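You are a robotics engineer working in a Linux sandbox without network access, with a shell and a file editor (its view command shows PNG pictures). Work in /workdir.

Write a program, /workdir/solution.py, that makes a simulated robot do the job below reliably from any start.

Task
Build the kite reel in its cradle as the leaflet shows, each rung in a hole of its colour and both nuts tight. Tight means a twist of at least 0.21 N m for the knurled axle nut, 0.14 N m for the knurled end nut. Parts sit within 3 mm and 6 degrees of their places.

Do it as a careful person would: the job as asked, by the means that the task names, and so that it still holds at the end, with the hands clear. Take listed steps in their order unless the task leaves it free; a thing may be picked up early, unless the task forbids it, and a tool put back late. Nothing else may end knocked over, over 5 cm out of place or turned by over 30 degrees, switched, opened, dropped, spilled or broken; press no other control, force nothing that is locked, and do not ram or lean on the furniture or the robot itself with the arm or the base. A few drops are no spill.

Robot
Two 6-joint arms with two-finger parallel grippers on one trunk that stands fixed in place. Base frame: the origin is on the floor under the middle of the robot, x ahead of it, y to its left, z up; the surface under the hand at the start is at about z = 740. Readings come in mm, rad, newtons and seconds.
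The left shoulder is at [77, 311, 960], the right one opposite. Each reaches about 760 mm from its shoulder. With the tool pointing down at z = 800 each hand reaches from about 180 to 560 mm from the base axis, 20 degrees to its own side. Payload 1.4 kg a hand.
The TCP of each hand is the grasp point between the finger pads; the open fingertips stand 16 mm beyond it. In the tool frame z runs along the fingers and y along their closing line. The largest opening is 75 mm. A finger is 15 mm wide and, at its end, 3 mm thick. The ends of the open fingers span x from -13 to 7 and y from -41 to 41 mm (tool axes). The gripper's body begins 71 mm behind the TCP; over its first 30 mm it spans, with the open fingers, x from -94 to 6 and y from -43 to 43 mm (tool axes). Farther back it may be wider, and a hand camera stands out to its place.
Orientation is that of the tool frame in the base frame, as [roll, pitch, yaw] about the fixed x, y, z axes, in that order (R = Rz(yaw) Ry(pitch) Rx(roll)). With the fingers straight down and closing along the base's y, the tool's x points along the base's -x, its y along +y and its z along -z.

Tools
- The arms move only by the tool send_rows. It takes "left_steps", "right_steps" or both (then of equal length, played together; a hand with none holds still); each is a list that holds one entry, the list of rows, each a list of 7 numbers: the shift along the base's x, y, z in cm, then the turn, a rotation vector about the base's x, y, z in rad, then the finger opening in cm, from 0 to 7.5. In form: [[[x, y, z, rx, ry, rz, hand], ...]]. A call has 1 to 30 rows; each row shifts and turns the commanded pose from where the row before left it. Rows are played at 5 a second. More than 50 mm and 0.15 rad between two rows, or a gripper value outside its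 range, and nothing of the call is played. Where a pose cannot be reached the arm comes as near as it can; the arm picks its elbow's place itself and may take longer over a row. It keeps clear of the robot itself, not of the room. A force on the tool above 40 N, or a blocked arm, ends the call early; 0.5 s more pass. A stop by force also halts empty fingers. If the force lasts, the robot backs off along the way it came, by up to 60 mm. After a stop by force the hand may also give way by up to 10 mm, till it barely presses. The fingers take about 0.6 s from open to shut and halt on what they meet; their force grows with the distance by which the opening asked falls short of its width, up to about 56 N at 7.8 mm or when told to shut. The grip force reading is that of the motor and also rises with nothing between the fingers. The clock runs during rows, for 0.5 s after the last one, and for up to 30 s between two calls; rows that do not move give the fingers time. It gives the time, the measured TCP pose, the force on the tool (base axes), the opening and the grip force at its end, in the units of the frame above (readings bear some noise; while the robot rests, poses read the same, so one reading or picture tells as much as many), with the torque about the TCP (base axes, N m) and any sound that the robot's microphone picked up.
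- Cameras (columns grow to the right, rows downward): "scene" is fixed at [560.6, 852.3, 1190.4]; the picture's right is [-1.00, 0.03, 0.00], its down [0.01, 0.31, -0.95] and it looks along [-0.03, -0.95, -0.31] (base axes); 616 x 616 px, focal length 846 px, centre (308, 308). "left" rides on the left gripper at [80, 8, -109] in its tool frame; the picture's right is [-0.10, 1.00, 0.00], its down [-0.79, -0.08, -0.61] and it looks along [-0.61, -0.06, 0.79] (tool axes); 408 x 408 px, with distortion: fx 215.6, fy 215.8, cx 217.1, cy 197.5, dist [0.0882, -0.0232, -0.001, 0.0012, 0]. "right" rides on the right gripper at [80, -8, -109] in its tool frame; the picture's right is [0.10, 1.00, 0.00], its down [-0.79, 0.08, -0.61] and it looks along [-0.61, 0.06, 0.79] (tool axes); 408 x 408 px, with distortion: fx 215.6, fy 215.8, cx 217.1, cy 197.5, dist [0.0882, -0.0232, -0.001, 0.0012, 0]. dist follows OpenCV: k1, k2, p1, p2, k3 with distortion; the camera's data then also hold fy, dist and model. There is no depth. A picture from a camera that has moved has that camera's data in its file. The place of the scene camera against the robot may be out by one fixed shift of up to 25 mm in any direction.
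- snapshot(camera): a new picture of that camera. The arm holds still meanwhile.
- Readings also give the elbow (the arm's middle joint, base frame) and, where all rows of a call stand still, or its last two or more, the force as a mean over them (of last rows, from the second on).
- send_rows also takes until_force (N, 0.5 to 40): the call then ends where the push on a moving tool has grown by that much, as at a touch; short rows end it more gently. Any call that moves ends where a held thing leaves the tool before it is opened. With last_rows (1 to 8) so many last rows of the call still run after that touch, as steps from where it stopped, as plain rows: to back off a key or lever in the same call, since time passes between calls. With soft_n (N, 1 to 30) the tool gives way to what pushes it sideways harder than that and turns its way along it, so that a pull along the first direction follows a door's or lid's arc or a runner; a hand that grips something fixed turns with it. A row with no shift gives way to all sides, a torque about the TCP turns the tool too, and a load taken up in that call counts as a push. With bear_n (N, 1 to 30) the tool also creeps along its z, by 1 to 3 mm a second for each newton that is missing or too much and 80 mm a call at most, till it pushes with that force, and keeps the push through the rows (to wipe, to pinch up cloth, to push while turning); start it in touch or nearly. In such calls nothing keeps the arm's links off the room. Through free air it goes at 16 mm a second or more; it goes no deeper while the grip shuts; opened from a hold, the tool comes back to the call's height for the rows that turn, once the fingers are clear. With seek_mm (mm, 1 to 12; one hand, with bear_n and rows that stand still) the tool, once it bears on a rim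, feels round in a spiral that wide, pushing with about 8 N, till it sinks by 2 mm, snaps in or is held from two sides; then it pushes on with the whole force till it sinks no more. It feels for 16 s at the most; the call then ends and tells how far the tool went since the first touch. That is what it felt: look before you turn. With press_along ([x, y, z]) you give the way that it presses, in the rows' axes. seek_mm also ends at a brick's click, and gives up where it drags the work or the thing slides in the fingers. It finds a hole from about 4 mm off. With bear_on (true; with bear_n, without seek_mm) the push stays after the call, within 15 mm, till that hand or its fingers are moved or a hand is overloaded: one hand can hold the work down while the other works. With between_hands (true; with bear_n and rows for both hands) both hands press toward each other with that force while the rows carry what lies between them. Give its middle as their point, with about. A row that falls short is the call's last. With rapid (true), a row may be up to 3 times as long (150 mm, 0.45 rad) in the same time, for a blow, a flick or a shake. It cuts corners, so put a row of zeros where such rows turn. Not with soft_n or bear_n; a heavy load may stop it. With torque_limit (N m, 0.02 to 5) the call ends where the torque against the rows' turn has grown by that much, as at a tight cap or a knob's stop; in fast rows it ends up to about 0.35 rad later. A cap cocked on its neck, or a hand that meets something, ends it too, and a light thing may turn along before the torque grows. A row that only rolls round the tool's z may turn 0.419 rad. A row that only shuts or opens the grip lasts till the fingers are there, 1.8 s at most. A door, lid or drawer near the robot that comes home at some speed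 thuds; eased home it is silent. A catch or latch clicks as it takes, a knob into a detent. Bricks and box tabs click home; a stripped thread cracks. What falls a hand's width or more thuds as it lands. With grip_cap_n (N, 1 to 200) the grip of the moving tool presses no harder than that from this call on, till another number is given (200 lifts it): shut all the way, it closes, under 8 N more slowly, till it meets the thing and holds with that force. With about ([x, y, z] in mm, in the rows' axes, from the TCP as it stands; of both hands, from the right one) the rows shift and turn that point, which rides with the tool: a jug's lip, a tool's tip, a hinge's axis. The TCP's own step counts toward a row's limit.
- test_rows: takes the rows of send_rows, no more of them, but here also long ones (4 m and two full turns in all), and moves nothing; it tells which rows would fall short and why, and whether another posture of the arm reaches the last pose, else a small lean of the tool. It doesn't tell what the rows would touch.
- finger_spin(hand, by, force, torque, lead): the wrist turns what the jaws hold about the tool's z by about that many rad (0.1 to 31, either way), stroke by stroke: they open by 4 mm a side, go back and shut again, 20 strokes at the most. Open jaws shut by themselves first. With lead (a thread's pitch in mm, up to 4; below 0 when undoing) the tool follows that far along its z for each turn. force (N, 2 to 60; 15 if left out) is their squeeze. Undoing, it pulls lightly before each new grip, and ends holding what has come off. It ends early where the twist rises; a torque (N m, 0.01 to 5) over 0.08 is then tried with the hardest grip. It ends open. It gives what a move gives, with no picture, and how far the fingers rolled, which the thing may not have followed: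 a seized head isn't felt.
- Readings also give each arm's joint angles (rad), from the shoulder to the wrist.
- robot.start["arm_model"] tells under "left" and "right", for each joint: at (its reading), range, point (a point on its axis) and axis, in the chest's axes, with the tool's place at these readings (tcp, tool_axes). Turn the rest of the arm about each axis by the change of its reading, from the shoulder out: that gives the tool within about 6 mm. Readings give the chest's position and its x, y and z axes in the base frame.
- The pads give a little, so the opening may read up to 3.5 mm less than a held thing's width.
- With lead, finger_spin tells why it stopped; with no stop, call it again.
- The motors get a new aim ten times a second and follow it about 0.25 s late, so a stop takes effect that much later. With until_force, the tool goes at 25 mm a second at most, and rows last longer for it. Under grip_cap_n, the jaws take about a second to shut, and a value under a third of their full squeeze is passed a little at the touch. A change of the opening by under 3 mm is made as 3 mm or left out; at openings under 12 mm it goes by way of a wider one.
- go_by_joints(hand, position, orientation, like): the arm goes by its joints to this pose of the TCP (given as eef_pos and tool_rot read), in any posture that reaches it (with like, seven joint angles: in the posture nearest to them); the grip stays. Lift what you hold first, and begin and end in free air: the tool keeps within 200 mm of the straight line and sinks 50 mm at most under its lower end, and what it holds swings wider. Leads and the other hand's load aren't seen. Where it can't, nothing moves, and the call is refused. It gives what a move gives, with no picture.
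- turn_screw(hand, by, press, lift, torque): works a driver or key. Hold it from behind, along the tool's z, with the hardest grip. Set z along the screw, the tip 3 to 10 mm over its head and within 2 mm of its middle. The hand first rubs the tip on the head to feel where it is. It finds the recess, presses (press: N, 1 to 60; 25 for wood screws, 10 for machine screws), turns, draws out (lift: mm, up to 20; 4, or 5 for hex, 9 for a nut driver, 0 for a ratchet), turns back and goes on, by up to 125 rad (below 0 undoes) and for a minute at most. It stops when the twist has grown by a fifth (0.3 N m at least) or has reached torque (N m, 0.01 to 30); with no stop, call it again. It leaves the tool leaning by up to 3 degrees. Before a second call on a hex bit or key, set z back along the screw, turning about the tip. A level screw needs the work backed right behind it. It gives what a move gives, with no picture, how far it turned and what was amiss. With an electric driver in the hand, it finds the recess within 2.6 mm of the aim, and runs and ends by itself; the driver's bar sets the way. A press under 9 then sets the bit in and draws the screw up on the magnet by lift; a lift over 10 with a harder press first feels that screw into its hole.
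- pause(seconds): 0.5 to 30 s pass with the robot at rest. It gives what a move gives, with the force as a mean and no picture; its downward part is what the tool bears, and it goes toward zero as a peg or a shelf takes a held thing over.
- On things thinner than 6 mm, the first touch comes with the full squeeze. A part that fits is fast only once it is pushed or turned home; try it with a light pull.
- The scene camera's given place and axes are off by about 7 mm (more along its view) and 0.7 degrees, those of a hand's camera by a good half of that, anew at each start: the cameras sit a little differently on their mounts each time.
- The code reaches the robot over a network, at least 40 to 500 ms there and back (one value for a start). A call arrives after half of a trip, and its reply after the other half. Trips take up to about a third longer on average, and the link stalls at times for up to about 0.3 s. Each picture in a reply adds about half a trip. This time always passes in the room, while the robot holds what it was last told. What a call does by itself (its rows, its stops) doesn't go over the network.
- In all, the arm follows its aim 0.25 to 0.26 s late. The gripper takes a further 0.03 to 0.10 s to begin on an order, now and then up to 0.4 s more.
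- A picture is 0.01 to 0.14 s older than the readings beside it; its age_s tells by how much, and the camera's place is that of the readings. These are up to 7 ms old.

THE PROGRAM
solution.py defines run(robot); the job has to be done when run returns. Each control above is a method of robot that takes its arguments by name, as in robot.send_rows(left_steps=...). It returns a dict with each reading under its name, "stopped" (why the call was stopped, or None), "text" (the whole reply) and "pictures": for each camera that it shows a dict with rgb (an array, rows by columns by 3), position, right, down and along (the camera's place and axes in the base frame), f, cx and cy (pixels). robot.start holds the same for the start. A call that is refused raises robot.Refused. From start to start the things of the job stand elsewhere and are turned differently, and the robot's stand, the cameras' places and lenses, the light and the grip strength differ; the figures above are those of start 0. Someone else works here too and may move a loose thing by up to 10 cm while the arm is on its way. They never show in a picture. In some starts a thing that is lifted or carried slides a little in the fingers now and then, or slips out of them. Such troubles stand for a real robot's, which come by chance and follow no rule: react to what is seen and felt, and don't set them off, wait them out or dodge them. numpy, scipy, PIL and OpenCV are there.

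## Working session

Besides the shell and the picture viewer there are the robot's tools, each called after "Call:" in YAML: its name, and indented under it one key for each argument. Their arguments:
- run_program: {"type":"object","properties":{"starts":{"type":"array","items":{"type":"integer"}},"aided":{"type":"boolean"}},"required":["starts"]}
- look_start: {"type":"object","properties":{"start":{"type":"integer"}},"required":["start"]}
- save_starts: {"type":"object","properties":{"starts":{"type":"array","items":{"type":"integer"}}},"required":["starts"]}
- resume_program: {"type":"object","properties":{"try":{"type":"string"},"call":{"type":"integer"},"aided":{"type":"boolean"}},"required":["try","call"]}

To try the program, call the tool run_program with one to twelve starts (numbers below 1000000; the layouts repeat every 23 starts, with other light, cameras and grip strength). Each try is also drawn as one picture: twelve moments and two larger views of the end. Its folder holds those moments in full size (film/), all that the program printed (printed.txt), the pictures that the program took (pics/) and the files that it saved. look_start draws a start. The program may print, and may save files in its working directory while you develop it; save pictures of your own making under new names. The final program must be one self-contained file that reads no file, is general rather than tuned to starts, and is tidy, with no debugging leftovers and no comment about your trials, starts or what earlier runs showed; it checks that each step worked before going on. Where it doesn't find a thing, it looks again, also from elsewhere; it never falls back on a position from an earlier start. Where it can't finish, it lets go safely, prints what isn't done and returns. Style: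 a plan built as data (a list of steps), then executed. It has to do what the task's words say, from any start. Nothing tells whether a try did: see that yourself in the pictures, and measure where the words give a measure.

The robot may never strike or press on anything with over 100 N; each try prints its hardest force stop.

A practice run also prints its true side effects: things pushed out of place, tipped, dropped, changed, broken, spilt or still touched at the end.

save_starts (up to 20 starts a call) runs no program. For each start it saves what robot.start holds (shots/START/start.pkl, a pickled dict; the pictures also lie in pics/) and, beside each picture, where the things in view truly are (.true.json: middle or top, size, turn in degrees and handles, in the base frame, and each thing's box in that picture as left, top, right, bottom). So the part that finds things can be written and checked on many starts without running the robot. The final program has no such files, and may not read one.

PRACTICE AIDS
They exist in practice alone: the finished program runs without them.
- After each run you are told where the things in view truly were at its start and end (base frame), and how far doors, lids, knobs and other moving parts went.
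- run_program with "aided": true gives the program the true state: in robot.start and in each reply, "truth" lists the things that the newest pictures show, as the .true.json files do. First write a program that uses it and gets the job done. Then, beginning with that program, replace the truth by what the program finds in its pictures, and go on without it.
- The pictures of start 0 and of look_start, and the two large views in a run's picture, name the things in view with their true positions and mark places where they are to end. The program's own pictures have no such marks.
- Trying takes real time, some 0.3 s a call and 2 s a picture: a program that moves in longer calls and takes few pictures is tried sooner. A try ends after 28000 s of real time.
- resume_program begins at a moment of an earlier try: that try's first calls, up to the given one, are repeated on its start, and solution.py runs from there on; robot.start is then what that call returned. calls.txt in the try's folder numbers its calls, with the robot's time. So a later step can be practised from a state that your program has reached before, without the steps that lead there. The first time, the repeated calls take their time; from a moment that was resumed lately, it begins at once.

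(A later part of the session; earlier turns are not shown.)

```bash
cd /workdir && cat src/00_head* src/10_geometry* src/20_solids* src/25_kinds*
```

```text
"""Builds the kite reel in its cradle."""
from contextlib import suppress
from copy import copy
from dataclasses import dataclass
from functools import partial
from itertools import chain, islice, product

import cv2
import numpy as np
from numpy import radians as rad
from numpy.linalg import norm
from scipy.optimize import least_squares
from scipy.sparse.csgraph import dijkstra
from scipy.spatial import ConvexHull
from scipy.spatial.transform import Rotation


# ----------------------------------------------------------------------------
# Frames (4x4, may be stacked) and the arm's kinematics
# ----------------------------------------------------------------------------
X, Y, Z = 0, 1, 2
SIDE = {"left": 1.0, "right": -1.0}
UPPER_ARM, FOREARM, WRIST, ELBOW_BEND = 264.0, 252.3, 73.9, 0.24
TCP_FROM_WRIST = np.array([44.0, 0.0, 166.4])
# Joint ranges, with the swing counted outward. Inward it ends where the arm would meet the trunk.
JOINT_LOW = np.array([-1.21, -1.535, -0.205, -1.535, -1.535, -2.059])
JOINT_HIGH = np.array([2.5, 2.059, 2.814, 1.535, 1.535, 2.059])
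SWING_BACKLASH = rad(0.09)


def turn(axis, angle):
    angle = np.asarray(angle, float)
    i, j = (axis + 1) % 3, (axis + 2) % 3
    m = np.zeros(angle.shape + (4, 4))
    m[..., axis, axis] = m[..., 3, 3] = 1.0
    m[..., i, i] = m[..., j, j] = np.cos(angle)
    m[..., j, i] = np.sin(angle)
    m[..., i, j] = -m[..., j, i]
    return m


def shift(*xyz):
    """A translation, given as one vector or as x, y, z."""
    v = np.asarray(xyz[0], float) if len(xyz) == 1 else np.stack(np.broadcast_arrays(*xyz), -1)
    m = np.tile(np.eye(4), v.shape[:-1] + (1, 1))
    m[..., :3, 3] = v
    return m


def nudge(six):
    """A small change of pose: three shifts and a rotation vector."""
    m = shift(six[:3])
    m[:3, :3] = cv2.Rodrigues(np.array(six[3:], float))[0]
    return m


def inverse(pose):
    return np.linalg.inv(pose)


def place(pose):
    return pose[..., :3, 3]


def over(pose, other):
    return pose[2, 3] - other[2, 3]


def carry(pose, points):
    return points @ np.swapaxes(pose[..., :3, :3], -1, -2) + pose[..., None, :3, 3]


def rotation_between(a, b):
    return Rotation.from_matrix(b[:3, :3] @ a[:3, :3].T).as_rotvec()


def tilt_of(pose):
    return np.arccos(np.clip(pose[2, 2], -1, 1))


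def on_its_side(pose):
    return abs(pose[2, 2]) < 0.5


def yaw_of(pose):
    return np.arctan2(pose[1, 0], pose[0, 0])


def unit(v):
    return v / np.maximum(norm(v, axis=-1, keepdims=True), 1e-9)


def circle(radius, z=0.0, count=24):
    a = np.arange(count) * 2 * np.pi / count
    return np.stack([radius * np.cos(a), radius * np.sin(a), np.full(count, float(z))], 1)


def leaning(heading, tilt, roll=0.0):
    """Fingers down, then swung by tilt toward heading, the camera underneath."""
    return turn(Z, heading) @ turn(Y, np.pi - np.asarray(tilt)) @ turn(Z, roll)


def drawn(tool, back, up):
    """The tool drawn back along its fingers and raised."""
    return shift(np.array([0, 0, up]) - back * tool[..., :3, 2]) @ tool


def links(q):
    """Frames of elbow, forearm end, wrist and tool, from the arm's base."""
    q = np.moveaxis(np.asarray(q, float), -1, 0)
    elbow = turn(Z, q[0]) @ shift(20, 0, 0) @ turn(Y, q[1]) @ shift(0, 0, UPPER_ARM)
    forearm = elbow @ turn(Y, q[2]) @ shift(0, 0, FOREARM)
    wrist = forearm @ turn(Y, q[3] + ELBOW_BEND) @ shift(0, 0, WRIST)
    return elbow, forearm, wrist, wrist @ turn(X, q[4]) @ turn(Z, q[5]) @ shift(TCP_FROM_WRIST)


def joints(tool):
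    """Joint angles for tool poses given from the arm's base, and the reach to spare."""
    w = place(tool @ shift(-TCP_FROM_WRIST))
    swing = np.arctan2(w[..., 1], w[..., 0])
    m = turn(Z, -swing) @ tool
    pitch = np.arctan2(m[..., 0, 2], m[..., 2, 2]) % (2 * np.pi)
    out = np.hypot(w[..., 0], w[..., 1]) - 20 - WRIST * np.sin(pitch)
    up = w[..., 2] - WRIST * np.cos(pitch)
    far = np.hypot(out, up)
    bend = np.arccos(np.clip((far**2 - UPPER_ARM**2 - FOREARM**2) / (2 * UPPER_ARM * FOREARM), -1, 1))
    lean = np.arctan2(out, up) - np.arctan2(FOREARM * np.sin(bend), UPPER_ARM + FOREARM * np.cos(bend))
    q = [swing, lean, bend, pitch - lean - bend - ELBOW_BEND,
         -np.arcsin(np.clip(m[..., 1, 2], -1, 1)), np.arctan2(m[..., 1, 0], m[..., 1, 1])]
    return np.stack(q, -1), UPPER_ARM + FOREARM - far


class ArmModel:
    """How the readings of one arm relate to where its tool and camera truly are."""

    # Joint zeros, base shift, camera mount and how much the joints sag.
    EXPECTED = np.r_[rad([0, -0.45, -0.3, 0.5, 0, 0]), np.zeros(9), rad(1)]
    SPREAD = np.r_[rad([1, 0.5, 0.5, 3.5, 2.5, 3.5]), [20, 10, 5], [3, 3, 6], rad([0.35] * 3), rad(0.25)]

    def __init__(self, hand):
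        self.side, self.read_base = SIDE[hand], shift(60, 300 * SIDE[hand], 960)
        self.read_mount = np.eye(4)
        self.wood = USUAL_WOOD
        self.set(self.EXPECTED)

    def set(self, errors):
        self.errors = errors
        self.base = shift(errors[6:9]) @ self.read_base
        self.mount = self.read_mount @ nudge(errors[9:15])

    def joint_error(self, q):
        _, lean, bend, nod, wag, roll = np.moveaxis(q, -1, 0)
        out, down = np.sin(lean + bend + nod + ELBOW_BEND), np.cos(lean + bend + nod + ELBOW_BEND)
        sag = [0 * lean,
               0.44 * np.sin(lean) + 0.27 * np.sin(lean + bend) + 0.09 * out * np.cos(wag),
               0.18 * np.sin(lean + bend) + 0.21 * out * np.cos(wag),
               0.23 * out * np.cos(wag) + 0.50 * down * np.cos(roll),
               0.18 * down * np.sin(wag) - 0.39 * down * np.sin(roll),
               0.57 * down * np.sin(wag) * np.cos(roll) - 0.22 * out * np.sin(roll)]
        return self.errors[:6] + self.errors[15] * np.stack(sag, -1)

    def true_joints(self, read_tool):
        q = joints(inverse(self.read_base) @ read_tool)[0]
        return q + self.joint_error(q)

    def read_tool(self, q):
        return self.read_base @ links(q - self.joint_error(q - self.errors[:6]))[3]

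    def tool(self, q):
        return self.base @ links(q)[3]

    def to_limits(self, q):
        """How far the joint that is nearest to the end of its range is from it."""
        read = (q - self.errors[:6]) * [self.side, 1, 1, 1, 1, 1]
        return np.minimum(read - JOINT_LOW, JOINT_HIGH - read).min(-1)

    def solve(self, tool, spare=2.0):
        """True joint angles for tool poses, and whether the arm can take them with that much reach to spare."""
        q, reach = joints(inverse(self.base) @ tool)
        return q, (self.to_limits(q) > 0.03 + 0.01 * spare) & (reach > spare)


# ----------------------------------------------------------------------------
# Shapes of the kit and of the hands
# ----------------------------------------------------------------------------
BENCH = 740.0
DISC_TOP = BENCH + 52.7
PIN_TOP = BENCH + 110.0
AXLE_SHOULDER = BENCH + 138.0
AXLE_TOP = BENCH + 233.7
HOLE_CIRCLE = 52.0
HOLES = circle(HOLE_CIRCLE, count=8)
HOLE_COLOURS = ["red", "green"] * 4


class Solid:
    """A convex body, kept as its corners and its faces."""

    def __init__(self, corners, faces=None):
        self.corners = np.asarray(corners, float)
        self.faces = np.unique(ConvexHull(self.corners).equations.round(6), axis=0) if faces is None else faces

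    def at(self, pose):
        return Solid(carry(pose, self.corners), self.faces @ inverse(pose))

    def distance(self, points):
        return (points @ self.faces[:, :3].T + self.faces[:, 3]).max(-1)

    def hides(self, points, eye, margin):
        """Which points lie behind this body, grown by margin, as seen from eye."""
        start = self.faces[:, :3] @ eye + self.faces[:, 3] - margin
        rate = (points - eye) @ self.faces[:, :3].T
        share = -start / np.where(np.abs(rate) < 1e-9, 1e-9, rate)
        enter = np.where(rate < 0, share, 0).max(-1)
        leave = np.where(rate < 0, 1, share).min(-1)
        return enter < np.minimum(leave, 1)


@dataclass
class Drum:
    """A round piece of a thing, about the thing's z; flat where low equals high, not looked for without paint."""
    radius: float
    low: float
    high: float
    paint: str
    centre: tuple = (0.0, 0.0, 0.0)

    def __post_init__(self):
        self.middle = np.add(self.centre, [0, 0, (self.low + self.high) / 2])
        ends = [circle(self.radius, z, 12) + self.centre for z in (self.low, self.high)]
        self.solid = Solid(np.vstack(ends)) if self.high > self.low else None

    def skin(self, step=6.0):
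        """Points all over the side and the ends."""
        rings = [(self.radius, z) for z in np.linspace(self.low, self.high, int((self.high - self.low) / step) + 2)]
        rings += [(r, z) for r in np.arange(self.radius - 1.5 * step, 2, -1.5 * step) for z in (self.low, self.high)]
        return np.vstack([circle(r, z, int(6.3 * r / step) + 2) for r, z in rings]) + self.centre

    def shows_outline(self, eye, pixel):
        return self.paint and (self.solid or self.radius * abs(unit(eye - self.middle)[2]) > 1.2 * pixel)

    def outline(self, eye, step):
        """Points along the outline as seen from eye, and the outline's direction there."""
        eye = eye - self.centre
        facing = np.arctan2(eye[1], eye[0])
        half = np.arccos(min(self.radius / norm(eye[:2]), 1.0))
        points, along = [], []
        for z, side in ((self.high, 1), (self.low, -1))[:2 if self.solid else 1]:
            first, last = (half, 2 * np.pi - half) if (eye[2] - z) * side > 0 else (-half, half)
            first, last = (first, last) if self.solid else (0, 2 * np.pi)
            a = facing + spread(first, last, min(step / self.radius, 0.5))
            points.append(np.c_[self.radius * np.cos(a), self.radius * np.sin(a), 0 * a + z])
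            along.append(np.c_[-np.sin(a), np.cos(a), 0 * a])
        for a in (facing - half, facing + half) if self.solid else ():
            z = spread(self.low, self.high, step)
            points.append(np.c_[0 * z + self.radius * np.cos(a), 0 * z + self.radius * np.sin(a), z])
            along.append(np.tile([0.0, 0.0, 1.0], (len(z), 1)))
        return np.vstack(points) + self.centre, np.vstack(along)


class Wire:
    """An outline given as a chain of points round a middle."""
    solid = None

    def __init__(self, chain, middle, paint):
        self.chain, self.middle, self.paint = np.asarray(chain, float), np.asarray(middle, float), paint

    def shows_outline(self, eye, pixel):
        return True

    def outline(self, eye, step):
        pieces = [(a + np.outer(spread(0, 1, 0.5 * step / norm(b - a)), b - a), unit(b - a))
                  for a, b in zip(self.chain, self.chain[1:])]
        return np.vstack([p for p, _ in pieces]), np.vstack([0 * p + along for p, along in pieces])


def spread(first, last, step):
    count = max(1, int(round((last - first) / step)))
    return first + (np.arange(count) + 0.5) * (last - first) / count


def slab(profile, half_width, middle=0.0):
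    """A solid from its (x, z) profile in the tool frame."""
    return Solid([(x, middle + y, z) for x, z in profile for y in (-half_width, half_width)])


FINGER = Solid([(x, y, z) for x, z, thick in ((7.3, 14.8, 3), (-5, 16, 3), (-13, 12, 4), (7.3, -16, 10), (7.3, -46, 21),
                                              (7.3, -71, 25), (-92, -71, 25)) for y in (0, thick)])
PALM = slab([(6, -71), (-94, -71), (-94, -101), (6, -101)], 44)
MOTOR = slab([(-12, -101), (-76, -101), (-76, -200), (-12, -200)], 33)
CAMERA = {hand: slab([(100.5, -123), (88, -105), (70, -118), (83, -136)], 13, 8 * s) for hand, s in SIDE.items()}
CAMERA_ROD = {hand: slab([(86, -112), (86, -128), (-14, -152), (-14, -134)], 8, 6 * s) for hand, s in SIDE.items()}
CAMERA_SQUINT = rad(52.4)


def hand_solids(hand, gap):
    """The two fingers, then the rest of the hand, in the tool frame."""
    finger = FINGER.at(shift(0, gap / 2, 0))
    return [finger, finger.at(np.diag([1.0, -1, 1, 1])), PALM, MOTOR, CAMERA[hand], CAMERA_ROD[hand]]


FINGER_EDGE = np.array([(-26, 0, -14.5), (-12, 0, 6.2), (-2.8, 0, 15.4), (7.3, 0.15, 14.8), (7.3, 2.57, 14.8),
                        (7.3, 3.95, 8), (7.3, 5.9, -4), (7.3, 9.45, -18)])


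def finger_edges(gap):
    """The ends of both fingers as their own camera sees them, in the tool frame."""
    return [Wire((FINGER_EDGE + [0, gap / 2, 0]) * [1, s, 1], (3, s * (gap / 2 + 1.5), -5), "dark") for s in (1, -1)]


RINGS = [Drum(11.0, 0, 0, colour, hole) for hole, colour in zip(HOLES, HOLE_COLOURS)]
DISC = Drum(75.0, -40, 0, None)
AXLE = [Drum(2.87, 97, AXLE_TOP - DISC_TOP, "metal")]
SLEEVED_AXLE = [Drum(2.87, 169, AXLE_TOP - DISC_TOP, "metal"), Drum(13.6, 95.8, 164.8, "black")]
REEL_POINTS = np.vstack([DISC.skin(9), Drum(4.0, 0, AXLE_TOP - DISC_TOP, None).skin(5)])


@dataclass(eq=False)
class Kind:
    """A kind of part, about its middle, and the ways to grip it, the liked ones first.

    Tilts are the fingers' angle to the part's axis, bites how far they reach down from its top,
    and leads how far the axis lies ahead of the TCP."""
    name: str
    drums: list
    width: float
    height: float
    rests: tuple
    squeeze: float
    tilts: tuple
    bites: tuple
    leads: tuple
    turns: int = 72
    reversible: bool = True

    def __post_init__(self):
        self.radius = max(drum.radius for drum in self.drums)
        self.paint, self.thin = self.drums[0].paint, self.height < 6
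        self.skin = np.vstack([drum.skin() for drum in self.drums if drum.solid])


def bore(radius, z, centre=(0.0, 0.0, 0.0)):
    return Drum(radius, z, z, "dark", centre)


def rung(colour):
    drums = [Drum(6.9, -24.3, 24.3, colour), Drum(3.9, 24.3, 33, "pale"), Drum(3.9, -33, -24.3, "pale")]
    return Kind(colour + " rung", drums, 13.5, 67, (8,), 42, (58, 52, 64, 70), (29,), (2, 7, 11.5, 13))


def washer(name, drums, height, squeeze):
    return Kind(name, drums, 2 * drums[0].radius, height, (15, 8, 0), squeeze, (52, 56, 46, 60), (8, 5.5, height - 2), (7,))


RUNGS = {colour: rung(colour) for colour in ("red", "green")}
HUB = Kind("hub tube", [Drum(10.8, -24.6, 24.6, "pale")], 21.5, 50, (0, 8), 20, (59, 63, 67, 71), (29, 21, 14), (3, 7, 11))
CHEEK = Kind("top cheek", [Drum(15.4, -2, 11.3, "blue"), Drum(75, -11.5, -2, None), Drum(70.3, -2, -2, "blue"),
                           *(bore(3.9, -2, hole) for hole in HOLES)],
             30.5, 23, (0,), 50, (56, 53, 59, 61), (9, 6.5), (6,), turns=8, reversible=False)
STEEL = washer("steel washer", [Drum(13.8, -1.3, 1.3, "steel"), bore(3.9, 1.3)], 4, 20)
NYLON = washer("nylon washer", [Drum(10.7, -1.7, 1.7, "nylon"), bore(3.1, 1.7), bore(3.1, -1.7)], 4, 16)
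GUARD = washer("finger guard", [Drum(25.7, -2.3, 2.3, "yellow")], 5, 20)
SLEEVE = Kind("rubber sleeve", [Drum(13.6, -34.5, 34.5, "black")], 26.5, 70, (0, 8), 15,
              (60, 65, 70, 75), (45, 32, 21, 14), (4, 8, 12))
AXLE_NUT = Kind("axle nut", [Drum(14.6, -4.5, 6.2, "brass"), Drum(8.5, -7, -4.5, None), bore(4, 6.2)], 29, 14, (0, 8), 28,
                (52, 55, 46, 58), (10, 7.5, 5), (7,))
END_NUT = Kind("end nut", [Drum(13.5, -9, 7, "red")], 26.5, 19, (0, 8), 22, (52, 55, 46, 58), (15, 12, 9.5), (7,), reversible=False)
KIT = {CHEEK: 1, GUARD: 1, SLEEVE: 1, RUNGS["red"]: 4, RUNGS["green"]: 4, AXLE_NUT: 1, END_NUT: 1, HUB: 1, NYLON: 1, STEEL: 1}


@dataclass(eq=False)
class Part:
    """One part of the kit and where it was last seen."""
    kind: Kind
    pose: np.ndarray
    fitted: bool = False

    def solids(self, pose=None):
        return [drum.solid.at(self.pose if pose is None else pose) for drum in self.kind.drums if drum.solid]

    def points(self):
        return carry(self.pose, self.kind.skin)
```

```bash
cd /workdir && cat src/30_vision* src/35_fit*
```

```text
# ----------------------------------------------------------------------------
# Pictures
# ----------------------------------------------------------------------------
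# Bounds on log green, log red/green and log blue/green, all against the wood of the bottom cheek, and their softness.
PAINTS = {
    "red": ((-2.4, 0.4, 0.3), (0.40, 3.0, 0.22), (-0.25, 0.45, 0.15)),
    "green": ((-1.8, 0.4, 0.3), (-3.0, -0.36, 0.18), (-0.7, 0.10, 0.12)),
    "blue": ((-2.2, 0.4, 0.3), (-3.0, -0.35, 0.15), (0.60, 3.0, 0.20)),
    "yellow": ((-0.8, 1.2, 0.5), (-0.12, 0.15, 0.10), (-3.0, -0.55, 0.35)),
    "brass": ((-1.6, 0.8, 0.5), (-0.05, 0.30, 0.10), (-3.0, -0.35, 0.25)),
    "pale": ((-0.6, 0.8, 0.5), (-0.08, 0.06, 0.07), (-0.25, 0.00, 0.11)),
    "steel": ((-0.8, 0.8, 0.6), (-0.27, -0.13, 0.08), (0.28, 0.50, 0.10)),
    "metal": ((-1.5, 0.8, 0.6), (-0.27, -0.08, 0.08), (0.20, 0.50, 0.12)),
    "nylon": ((0.1, 1.4, 0.8), (-0.27, -0.13, 0.08), (0.28, 0.50, 0.10)),
    "grey": ((-1.0, 1.4, 0.6), (-0.27, -0.10, 0.10), (0.22, 0.50, 0.14)),
    "black": ((-3.0, -0.70, 0.35), (-0.30, -0.09, 0.08), (0.25, 0.60, 0.10)),
    "dark": ((-4.0, -0.70, 0.80), (-3.0, 3.0, 1.0), (-3.0, 3.0, 1.0)),
    "board": ((-1.6, -0.40, 0.20), (0.06, 0.35, 0.06), (0.0, 0.30, 0.10)),
}
# How much any edge counts as the border of a paint that mirrors its surroundings or takes on their tint.
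BORROWED = {"steel": 0.25, "brass": 0.25, "grey": 0.65}
# What a paint looks like edge on and from below.
SHADED = {"nylon": "grey", "steel": "grey"}
USUAL_WOOD = np.array([130.0, 100.0, 63.5])


def lookup(image, pixels):
    flat = pixels.reshape(-1, 2).astype(np.float32)
    rows = np.resize(flat, (len(flat) // 1024 + 1, 1024, 2))
    found = cv2.remap(image, rows, None, cv2.INTER_LINEAR, borderMode=cv2.BORDER_REPLICATE)
    return found.reshape((-1,) + image.shape[2:])[:len(flat)].reshape(pixels.shape[:-1] + image.shape[2:])


def camera_pose(picture):
    pose = shift(picture["position"])
    axes = np.array([picture["right"], picture["down"], picture["along"]], float).T
    pose[:3, :3] = Rotation.from_matrix(axes).as_matrix()
    return pose


class View:
    """One picture of a hand's camera."""

    def __init__(self, picture, model, hand, gap, slack):
        self.model, self.hand, self.gap, self.slack = model, hand, gap, slack
        self.colour = cv2.GaussianBlur(np.asarray(picture["rgb"], np.float32), (0, 0), 0.7)
        self.focal = np.array([picture["f"], picture["fy"]])
        self.middle = np.array([picture["cx"], picture["cy"]])
        self.lens = np.array(picture["dist"], float)
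        self.read_camera = camera_pose(picture)
        self.locate()

    def locate(self):
        self.q = self.model.true_joints(self.read_camera @ inverse(self.model.read_mount)) + self.slack
        self.tool = self.model.tool(self.q)
        self.camera = self.tool @ self.model.mount
        self.own_hand = [solid.at(self.tool) for solid in hand_solids(self.hand, self.gap)[:4]]
        self.paints = {}

    def project(self, points, camera=None):
        camera = self.camera if camera is None else camera
        local = (points - place(camera)) @ camera[:3, :3]
        flat = local[..., :2] / np.maximum(local[..., 2:], 1e-3)
        k1, k2, p1, p2, k3 = self.lens
        x, y = flat[..., 0], flat[..., 1]
        r2 = np.minimum(x * x + y * y, 2.6)
        gain = 1 + r2 * (k1 + r2 * (k2 + r2 * k3))
        bent = [x * gain + 2 * p1 * x * y + p2 * (r2 + 2 * x * x), y * gain + 2 * p2 * x * y + p1 * (r2 + 2 * y * y)]
        return np.stack(bent, -1) * self.focal + self.middle

    def on_level(self, pixels, z):
        """Where the pixels' rays meet the level z."""
        flat = cv2.undistortPoints(((pixels - self.middle) / self.focal)[:, None], np.eye(3), self.lens)[:, 0]
        rays = np.c_[flat, np.ones(len(flat))] @ self.camera[:3, :3].T
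        return place(self.camera) + rays * (z - self.camera[2, 3]) / np.minimum(rays[:, 2:], -1e-3)

    def inside(self, pixels, border=3):
        return ((pixels > border) & (pixels < np.array(self.colour.shape[1::-1]) - 1 - border)).all(-1)

    def shows(self, points, screens=()):
        """Which points lie in the picture and are hidden neither by the hand nor by the screens."""
        ahead = carry(inverse(self.camera), points)
        seen = (ahead[:, 2] > 0.55 * norm(ahead, axis=-1)) & self.inside(self.project(points))
        for solid in self.own_hand + list(screens):
            seen[seen] = ~solid.hides(points[seen], place(self.camera), 1.0)
        return seen

    def paint(self, name):
        """How much each pixel looks like that paint, from 0 to 1."""
        if name not in self.paints:
            red, green, blue = np.moveaxis(np.log(self.colour / self.model.wood.astype(np.float32) + 0.06), -1, 0)
            self.paints[name] = np.prod([np.clip(1 - np.maximum(low - value, value - high) / soft, 0, 1) for value, (low, high, soft)
                                         in zip((green, red - green, blue - green), PAINTS[name])], axis=0)
        return self.paints[name]

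    def edge_strength(self, pixels, outward, paint):
        """The contrast across each pixel, and how much it looks like the border of that paint."""
        contrast = norm(lookup(self.colour, pixels + 0.7 * outward) - lookup(self.colour, pixels - 0.7 * outward), axis=-1)
        within, without = (lookup(self.paint(paint), pixels + s * outward) for s in (-1.7, 1.7))
        return contrast, contrast / (contrast + 8) * np.maximum(within - 0.6 * without, BORROWED.get(paint, 0))


# ----------------------------------------------------------------------------
# Fitting the outlines of known things to pictures
# ----------------------------------------------------------------------------
JOINT_PLAY = rad([0.06, 0.04, 0.04, 0.06, 0.12, 0.12])


class Trace:
    """The outline of a thing in one view, as far as it is not hidden."""

    def __init__(self, view, drums, pose, screens=(), step_px=2.5):
        self.view = view
        eye = carry(inverse(pose), place(view.camera)[None])[0]
        points, outward, paints = [np.zeros((0, 3))], [np.zeros((0, 2))], []
        for drum in drums:
            pixel = norm(eye - drum.middle) / view.focal[0]
            if not drum.shows_outline(eye, pixel):
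                continue
            local, along = drum.outline(eye, step_px * pixel)
            world = carry(pose, local)
            pixels = view.project(world)
            across = unit(view.project(carry(pose, local + 0.1 * along)) - pixels) @ [[0, 1], [-1, 0]]
            across *= np.sign((across * (pixels - view.project(carry(pose, drum.middle[None])))).sum(1))[:, None]
            seen = view.inside(pixels) if isinstance(drum, Wire) else view.shows(world, screens)
            for other in drums:
                if other is not drum and other.solid:
                    seen &= ~other.solid.hides(local, eye, -0.3)
            points.append(local[seen])
            outward.append(across[seen])
            paints += [SHADED.get(drum.paint, drum.paint) if unit(eye)[2] < 0.2 else drum.paint] * seen.sum()
        self.points, self.outward, self.paints = np.vstack(points), np.vstack(outward), np.array(paints)
        self.edges, self.weight = np.zeros((len(paints), 2)), np.zeros(len(paints))

    def strength(self, pixels):
        """Contrast and border likeness for pixels shaped (..., points, 2)."""
        contrast, score = np.zeros((2,) + pixels.shape[:-1])
        for paint in set(self.paints):
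            mine = self.paints == paint
            contrast[..., mine], score[..., mine] = self.view.edge_strength(pixels[..., mine, :], self.outward[mine], paint)
        return contrast, score * self.view.inside(pixels)

    def best_slide(self, pixels, reach):
        """The shift in the picture that lays the outline best on what is seen."""
        steps = np.arange(-reach, reach + 0.1)
        slides = np.stack(np.meshgrid(steps, steps), -1).reshape(-1, 1, 2)
        score = self.strength(pixels + slides)[1].sum(-1) * (1 - 0.2 * (slides[:, 0] ** 2).sum(-1) / reach**2)
        return slides[score.argmax()]

    def snap(self, pixels, reach):
        """Finds the edge next to each outline point, to a fraction of a pixel."""
        steps = np.arange(-reach - 1, reach + 1.1, 0.5)
        contrast, score = self.strength(pixels + steps[:, None, None] * self.outward)
        before, here, after = contrast[:-2], contrast[1:-1], contrast[2:]
        score = score[1:-1] * ((here >= before) & (here > after)) / (1 + 0.5 * (steps[1:-1, None] / reach) ** 2)
        best = score.argmax(0), np.arange(len(pixels))
        offset = 0.25 * (before - after)[best] / np.minimum((before - 2 * here + after)[best], -1e-6)
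        self.edges = pixels + (steps[1:-1][best[0]] + np.clip(offset, -0.5, 0.5))[:, None] * self.outward
        self.weight = np.clip(4 * score[best] - 0.2, 0, 1)

    def misfit(self, pixels):
        return ((pixels - self.edges) * self.outward).sum(-1)


def ring_blobs(view):
    """Middles of the red and green patches of a picture, with 0 for red and 1 for green."""
    blobs = []
    for kind, paint in enumerate(("red", "green")):
        mask = (view.paint(paint) > 0.5).astype(np.uint8)
        for contour in cv2.findContours(mask, cv2.RETR_EXTERNAL, cv2.CHAIN_APPROX_NONE)[0]:
            m = cv2.moments(cv2.convexHull(contour))
            if 15 < m["m00"] < 2500:
                blobs.append((m["m10"] / m["m00"], m["m01"] / m["m00"], kind))
    return np.array(blobs).reshape(-1, 3)


def guess_disc(view):
    """The pose of the bottom cheek from its wreath of coloured rings, or None."""
    blobs = ring_blobs(view)
    if len(blobs) < 5:
        return None
    spots = view.on_level(blobs[:, :2], DISC_TOP) @ [1, 1j, 0]
    holes = HOLES @ [1, 1j, 0]
    wrong = 99 * (np.arange(8)[:, None] % 2 != blobs[:, 2])
    best = (3.5, None, None, None)
    for i, j in np.argwhere(np.abs(spots[:, None] - spots) < 125):
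        first = int(blobs[i, 2])
        for second in range(first + 1, first + 4):
            scale = (spots[j] - spots[i]) / (holes[second] - holes[first])
            if second % 2 == blobs[j, 2] and 0.8 < abs(scale) < 1.25:
                wreath = spots[i] + scale * (holes - holes[first])
                miss = np.abs(wreath[:, None] - spots) + wrong
                score = np.maximum(1 - miss.min(1) / 12, 0).sum()
                if score > best[0]:
                    best = (score, miss, wreath.mean(), np.angle(scale))
    _, miss, middle, yaw = best
    if miss is None:
        return None
    rough = shift(middle.real, middle.imag, DISC_TOP) @ turn(Z, yaw)
    hit = miss.min(1) < 10
    seen = blobs[miss.argmin(1)[hit], :2]
    fitted = least_squares(lambda x: np.r_[(view.project(carry(rough @ nudge(x), HOLES[hit])) - seen).ravel(), 5 * x[3:]],
                           np.zeros(6), loss="soft_l1")
    return rough @ nudge(fitted.x)


def lay_on(view, drums, pose, slide=0):
    """The pose at which an outline lies on the edges of one view, or None if it finds too few."""
    for reach in (3, 2, 1.5):
        trace = Trace(view, drums, pose)
        if len(trace.points) < 40:
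            return None
        pixels = view.project(carry(pose, trace.points))
        trace.snap(pixels + (trace.best_slide(pixels, slide) if slide else 0), reach)
        scale, slide = np.array([10, 10, 10, 0.1, 0.1, 0.1]), 0

        def misfit(x):
            return np.r_[trace.weight * trace.misfit(view.project(carry(pose @ nudge(x * scale), trace.points))), 0.2 * x]

        fitted = least_squares(misfit, least_squares(misfit, np.zeros(6)).x, loss="cauchy", f_scale=0.4)
        pose = pose @ nudge(fitted.x * scale)
    return pose if np.mean((trace.weight > 0.5) & (np.abs(fitted.fun[:-6]) < 0.6)) > 0.6 else None


def sight_disc(view):
    """The pose of the bottom cheek as this one view shows it, or None."""
    pose = guess_disc(view)
    return None if pose is None else lay_on(view, RINGS, pose)


def sight_fingers(view):
    """The two fingertips in the tool frame, and their pixels; None if they don't stand out."""
    edges = finger_edges(view.gap)
    poses = [lay_on(view, [edge], view.tool, slide=22) for edge in edges]
    if any(pose is None for pose in poses):
        return None
    tips = np.array([edge.chain[3] for edge in edges])
    return tips, np.vstack([view.project(carry(pose, tip[None])) for pose, tip in zip(poses, tips)])


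def calibrate(model, disc, rings, tips, loose):
    """Fits an arm's errors to (view, pixels) of the rings and (view, points, pixels) of its fingertips.

    Returns the disc's pose, refitted if it is loose, and how far the rings of each view remain off, in pixels."""
    read = np.array([view.read_camera for view, _ in rings]) @ inverse(model.read_mount)
    count, slack = len(model.SPREAD), np.array([view.slack for view, _ in rings])

    def moved(x):
        return disc @ shift(100 * x[-3] * loose, 100 * x[-2] * loose, 0) @ turn(Z, 0.3 * x[-1] * loose)

    def misfit(x):
        model.set(model.EXPECTED + x[:count] * model.SPREAD)
        cameras = model.tool(model.true_joints(read) + slack + x[count:-3].reshape(-1, 6) * JOINT_PLAY) @ model.mount
        holes = carry(moved(x), HOLES)
        off = [view.project(holes, camera) - pixels for (view, pixels), camera in zip(rings, cameras)]
        off += [view.project(points, model.mount) - pixels for view, points, pixels in tips]
        return np.r_[np.concatenate(off).ravel() / 0.2, x]

    start = np.r_[(model.errors - model.EXPECTED) / model.SPREAD, np.zeros(6 * len(rings) + 3)]
    fitted = least_squares(misfit, start, method="lm").x
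    return moved(fitted), misfit(fitted)[:16 * len(rings)].reshape(-1, 16).std(1) * 0.2


@dataclass
class Subject:
    """A thing to be fitted, how far its pose may be off, what may hide it, and how many pixels to search in each view."""
    drums: list
    pose: np.ndarray
    spread: np.ndarray
    screens: list = ()
    search: tuple = (6,)
    support: list = ()

    @property
    def solids(self):
        return [drum.solid.at(self.pose) for drum in self.drums if drum.solid]


def leeway(across, along, tilt, spin=1e-3):
    return np.diag([across, across, along, *rad([tilt, tilt, spin])])


CAMERA_PLAY = np.r_[1.0, 1.0, 1.0, rad([0.17] * 3)]


def fit_poses(views, subjects, anchored=True):
    """Moves the subjects until their outlines lie on the edges of all views.

    If anchored, the first view sets the frame; the other cameras may be off a little. Each subject's
    support becomes, for each view, the number of outline points that show and the share that found an edge."""
    starts, count = [subject.pose for subject in subjects], 6 * len(subjects)
    x = np.zeros(count + 6 * len(views))

    def poses(x):
        cameras = [view.camera @ nudge(off * CAMERA_PLAY * (k > 0 or not anchored))
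                   for k, (view, off) in enumerate(zip(views, x[count:].reshape(-1, 6)))]
        return [start @ nudge(s.spread @ off) for s, start, off in zip(subjects, starts, x.reshape(-1, 6))], cameras

    def outlines(x):
        things, cameras = poses(x)
        return [trace.view.project(carry(things[i], trace.points), cameras[k]) for i, k, trace in traces]

    def misfit(x):
        off = [trace.weight * trace.misfit(pixels) for (_, _, trace), pixels in zip(traces, outlines(x))]
        return np.concatenate(off + [np.zeros(0)])

    for reach in (2.5, 2.0, 1.5):
        traces = [(i, k, Trace(view, s.drums, s.pose, [*s.screens, *(b for o in subjects if o is not s for b in o.solids)]))
                  for i, s in enumerate(subjects) for k, view in enumerate(views)]
        traces = [entry for entry in traces if len(entry[2].points) > 5]
        for (i, k, trace), pixels in zip(traces, outlines(x)):
            search = np.resize(subjects[i].search, len(views))[k] * (reach > 2)
            trace.snap(pixels + (trace.best_slide(pixels, search) if search else 0), reach)
        for softness in (20.0, 1.2, 0.6) if reach > 2 else (0.6, 0.5):
            off = misfit(x)
            slopes = np.stack([(misfit(x + 1e-3 * step) - off) / 1e-3 for step in np.eye(len(x))], -1)
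            weighted = slopes.T / (1 + (off / softness) ** 2)
            x = x - np.linalg.solve(weighted @ slopes + 0.5 * np.eye(len(x)), weighted @ off + 0.5 * x)
        for subject, pose in zip(subjects, poses(x)[0]):
            subject.pose = pose
    for subject in subjects:
        subject.support = np.zeros((len(views), 2))
    for (i, k, trace), pixels in zip(traces, outlines(x)):
        subjects[i].support[k] = len(pixels), np.mean(trace.weight / (1 + (trace.misfit(pixels) / 0.9) ** 4))
```

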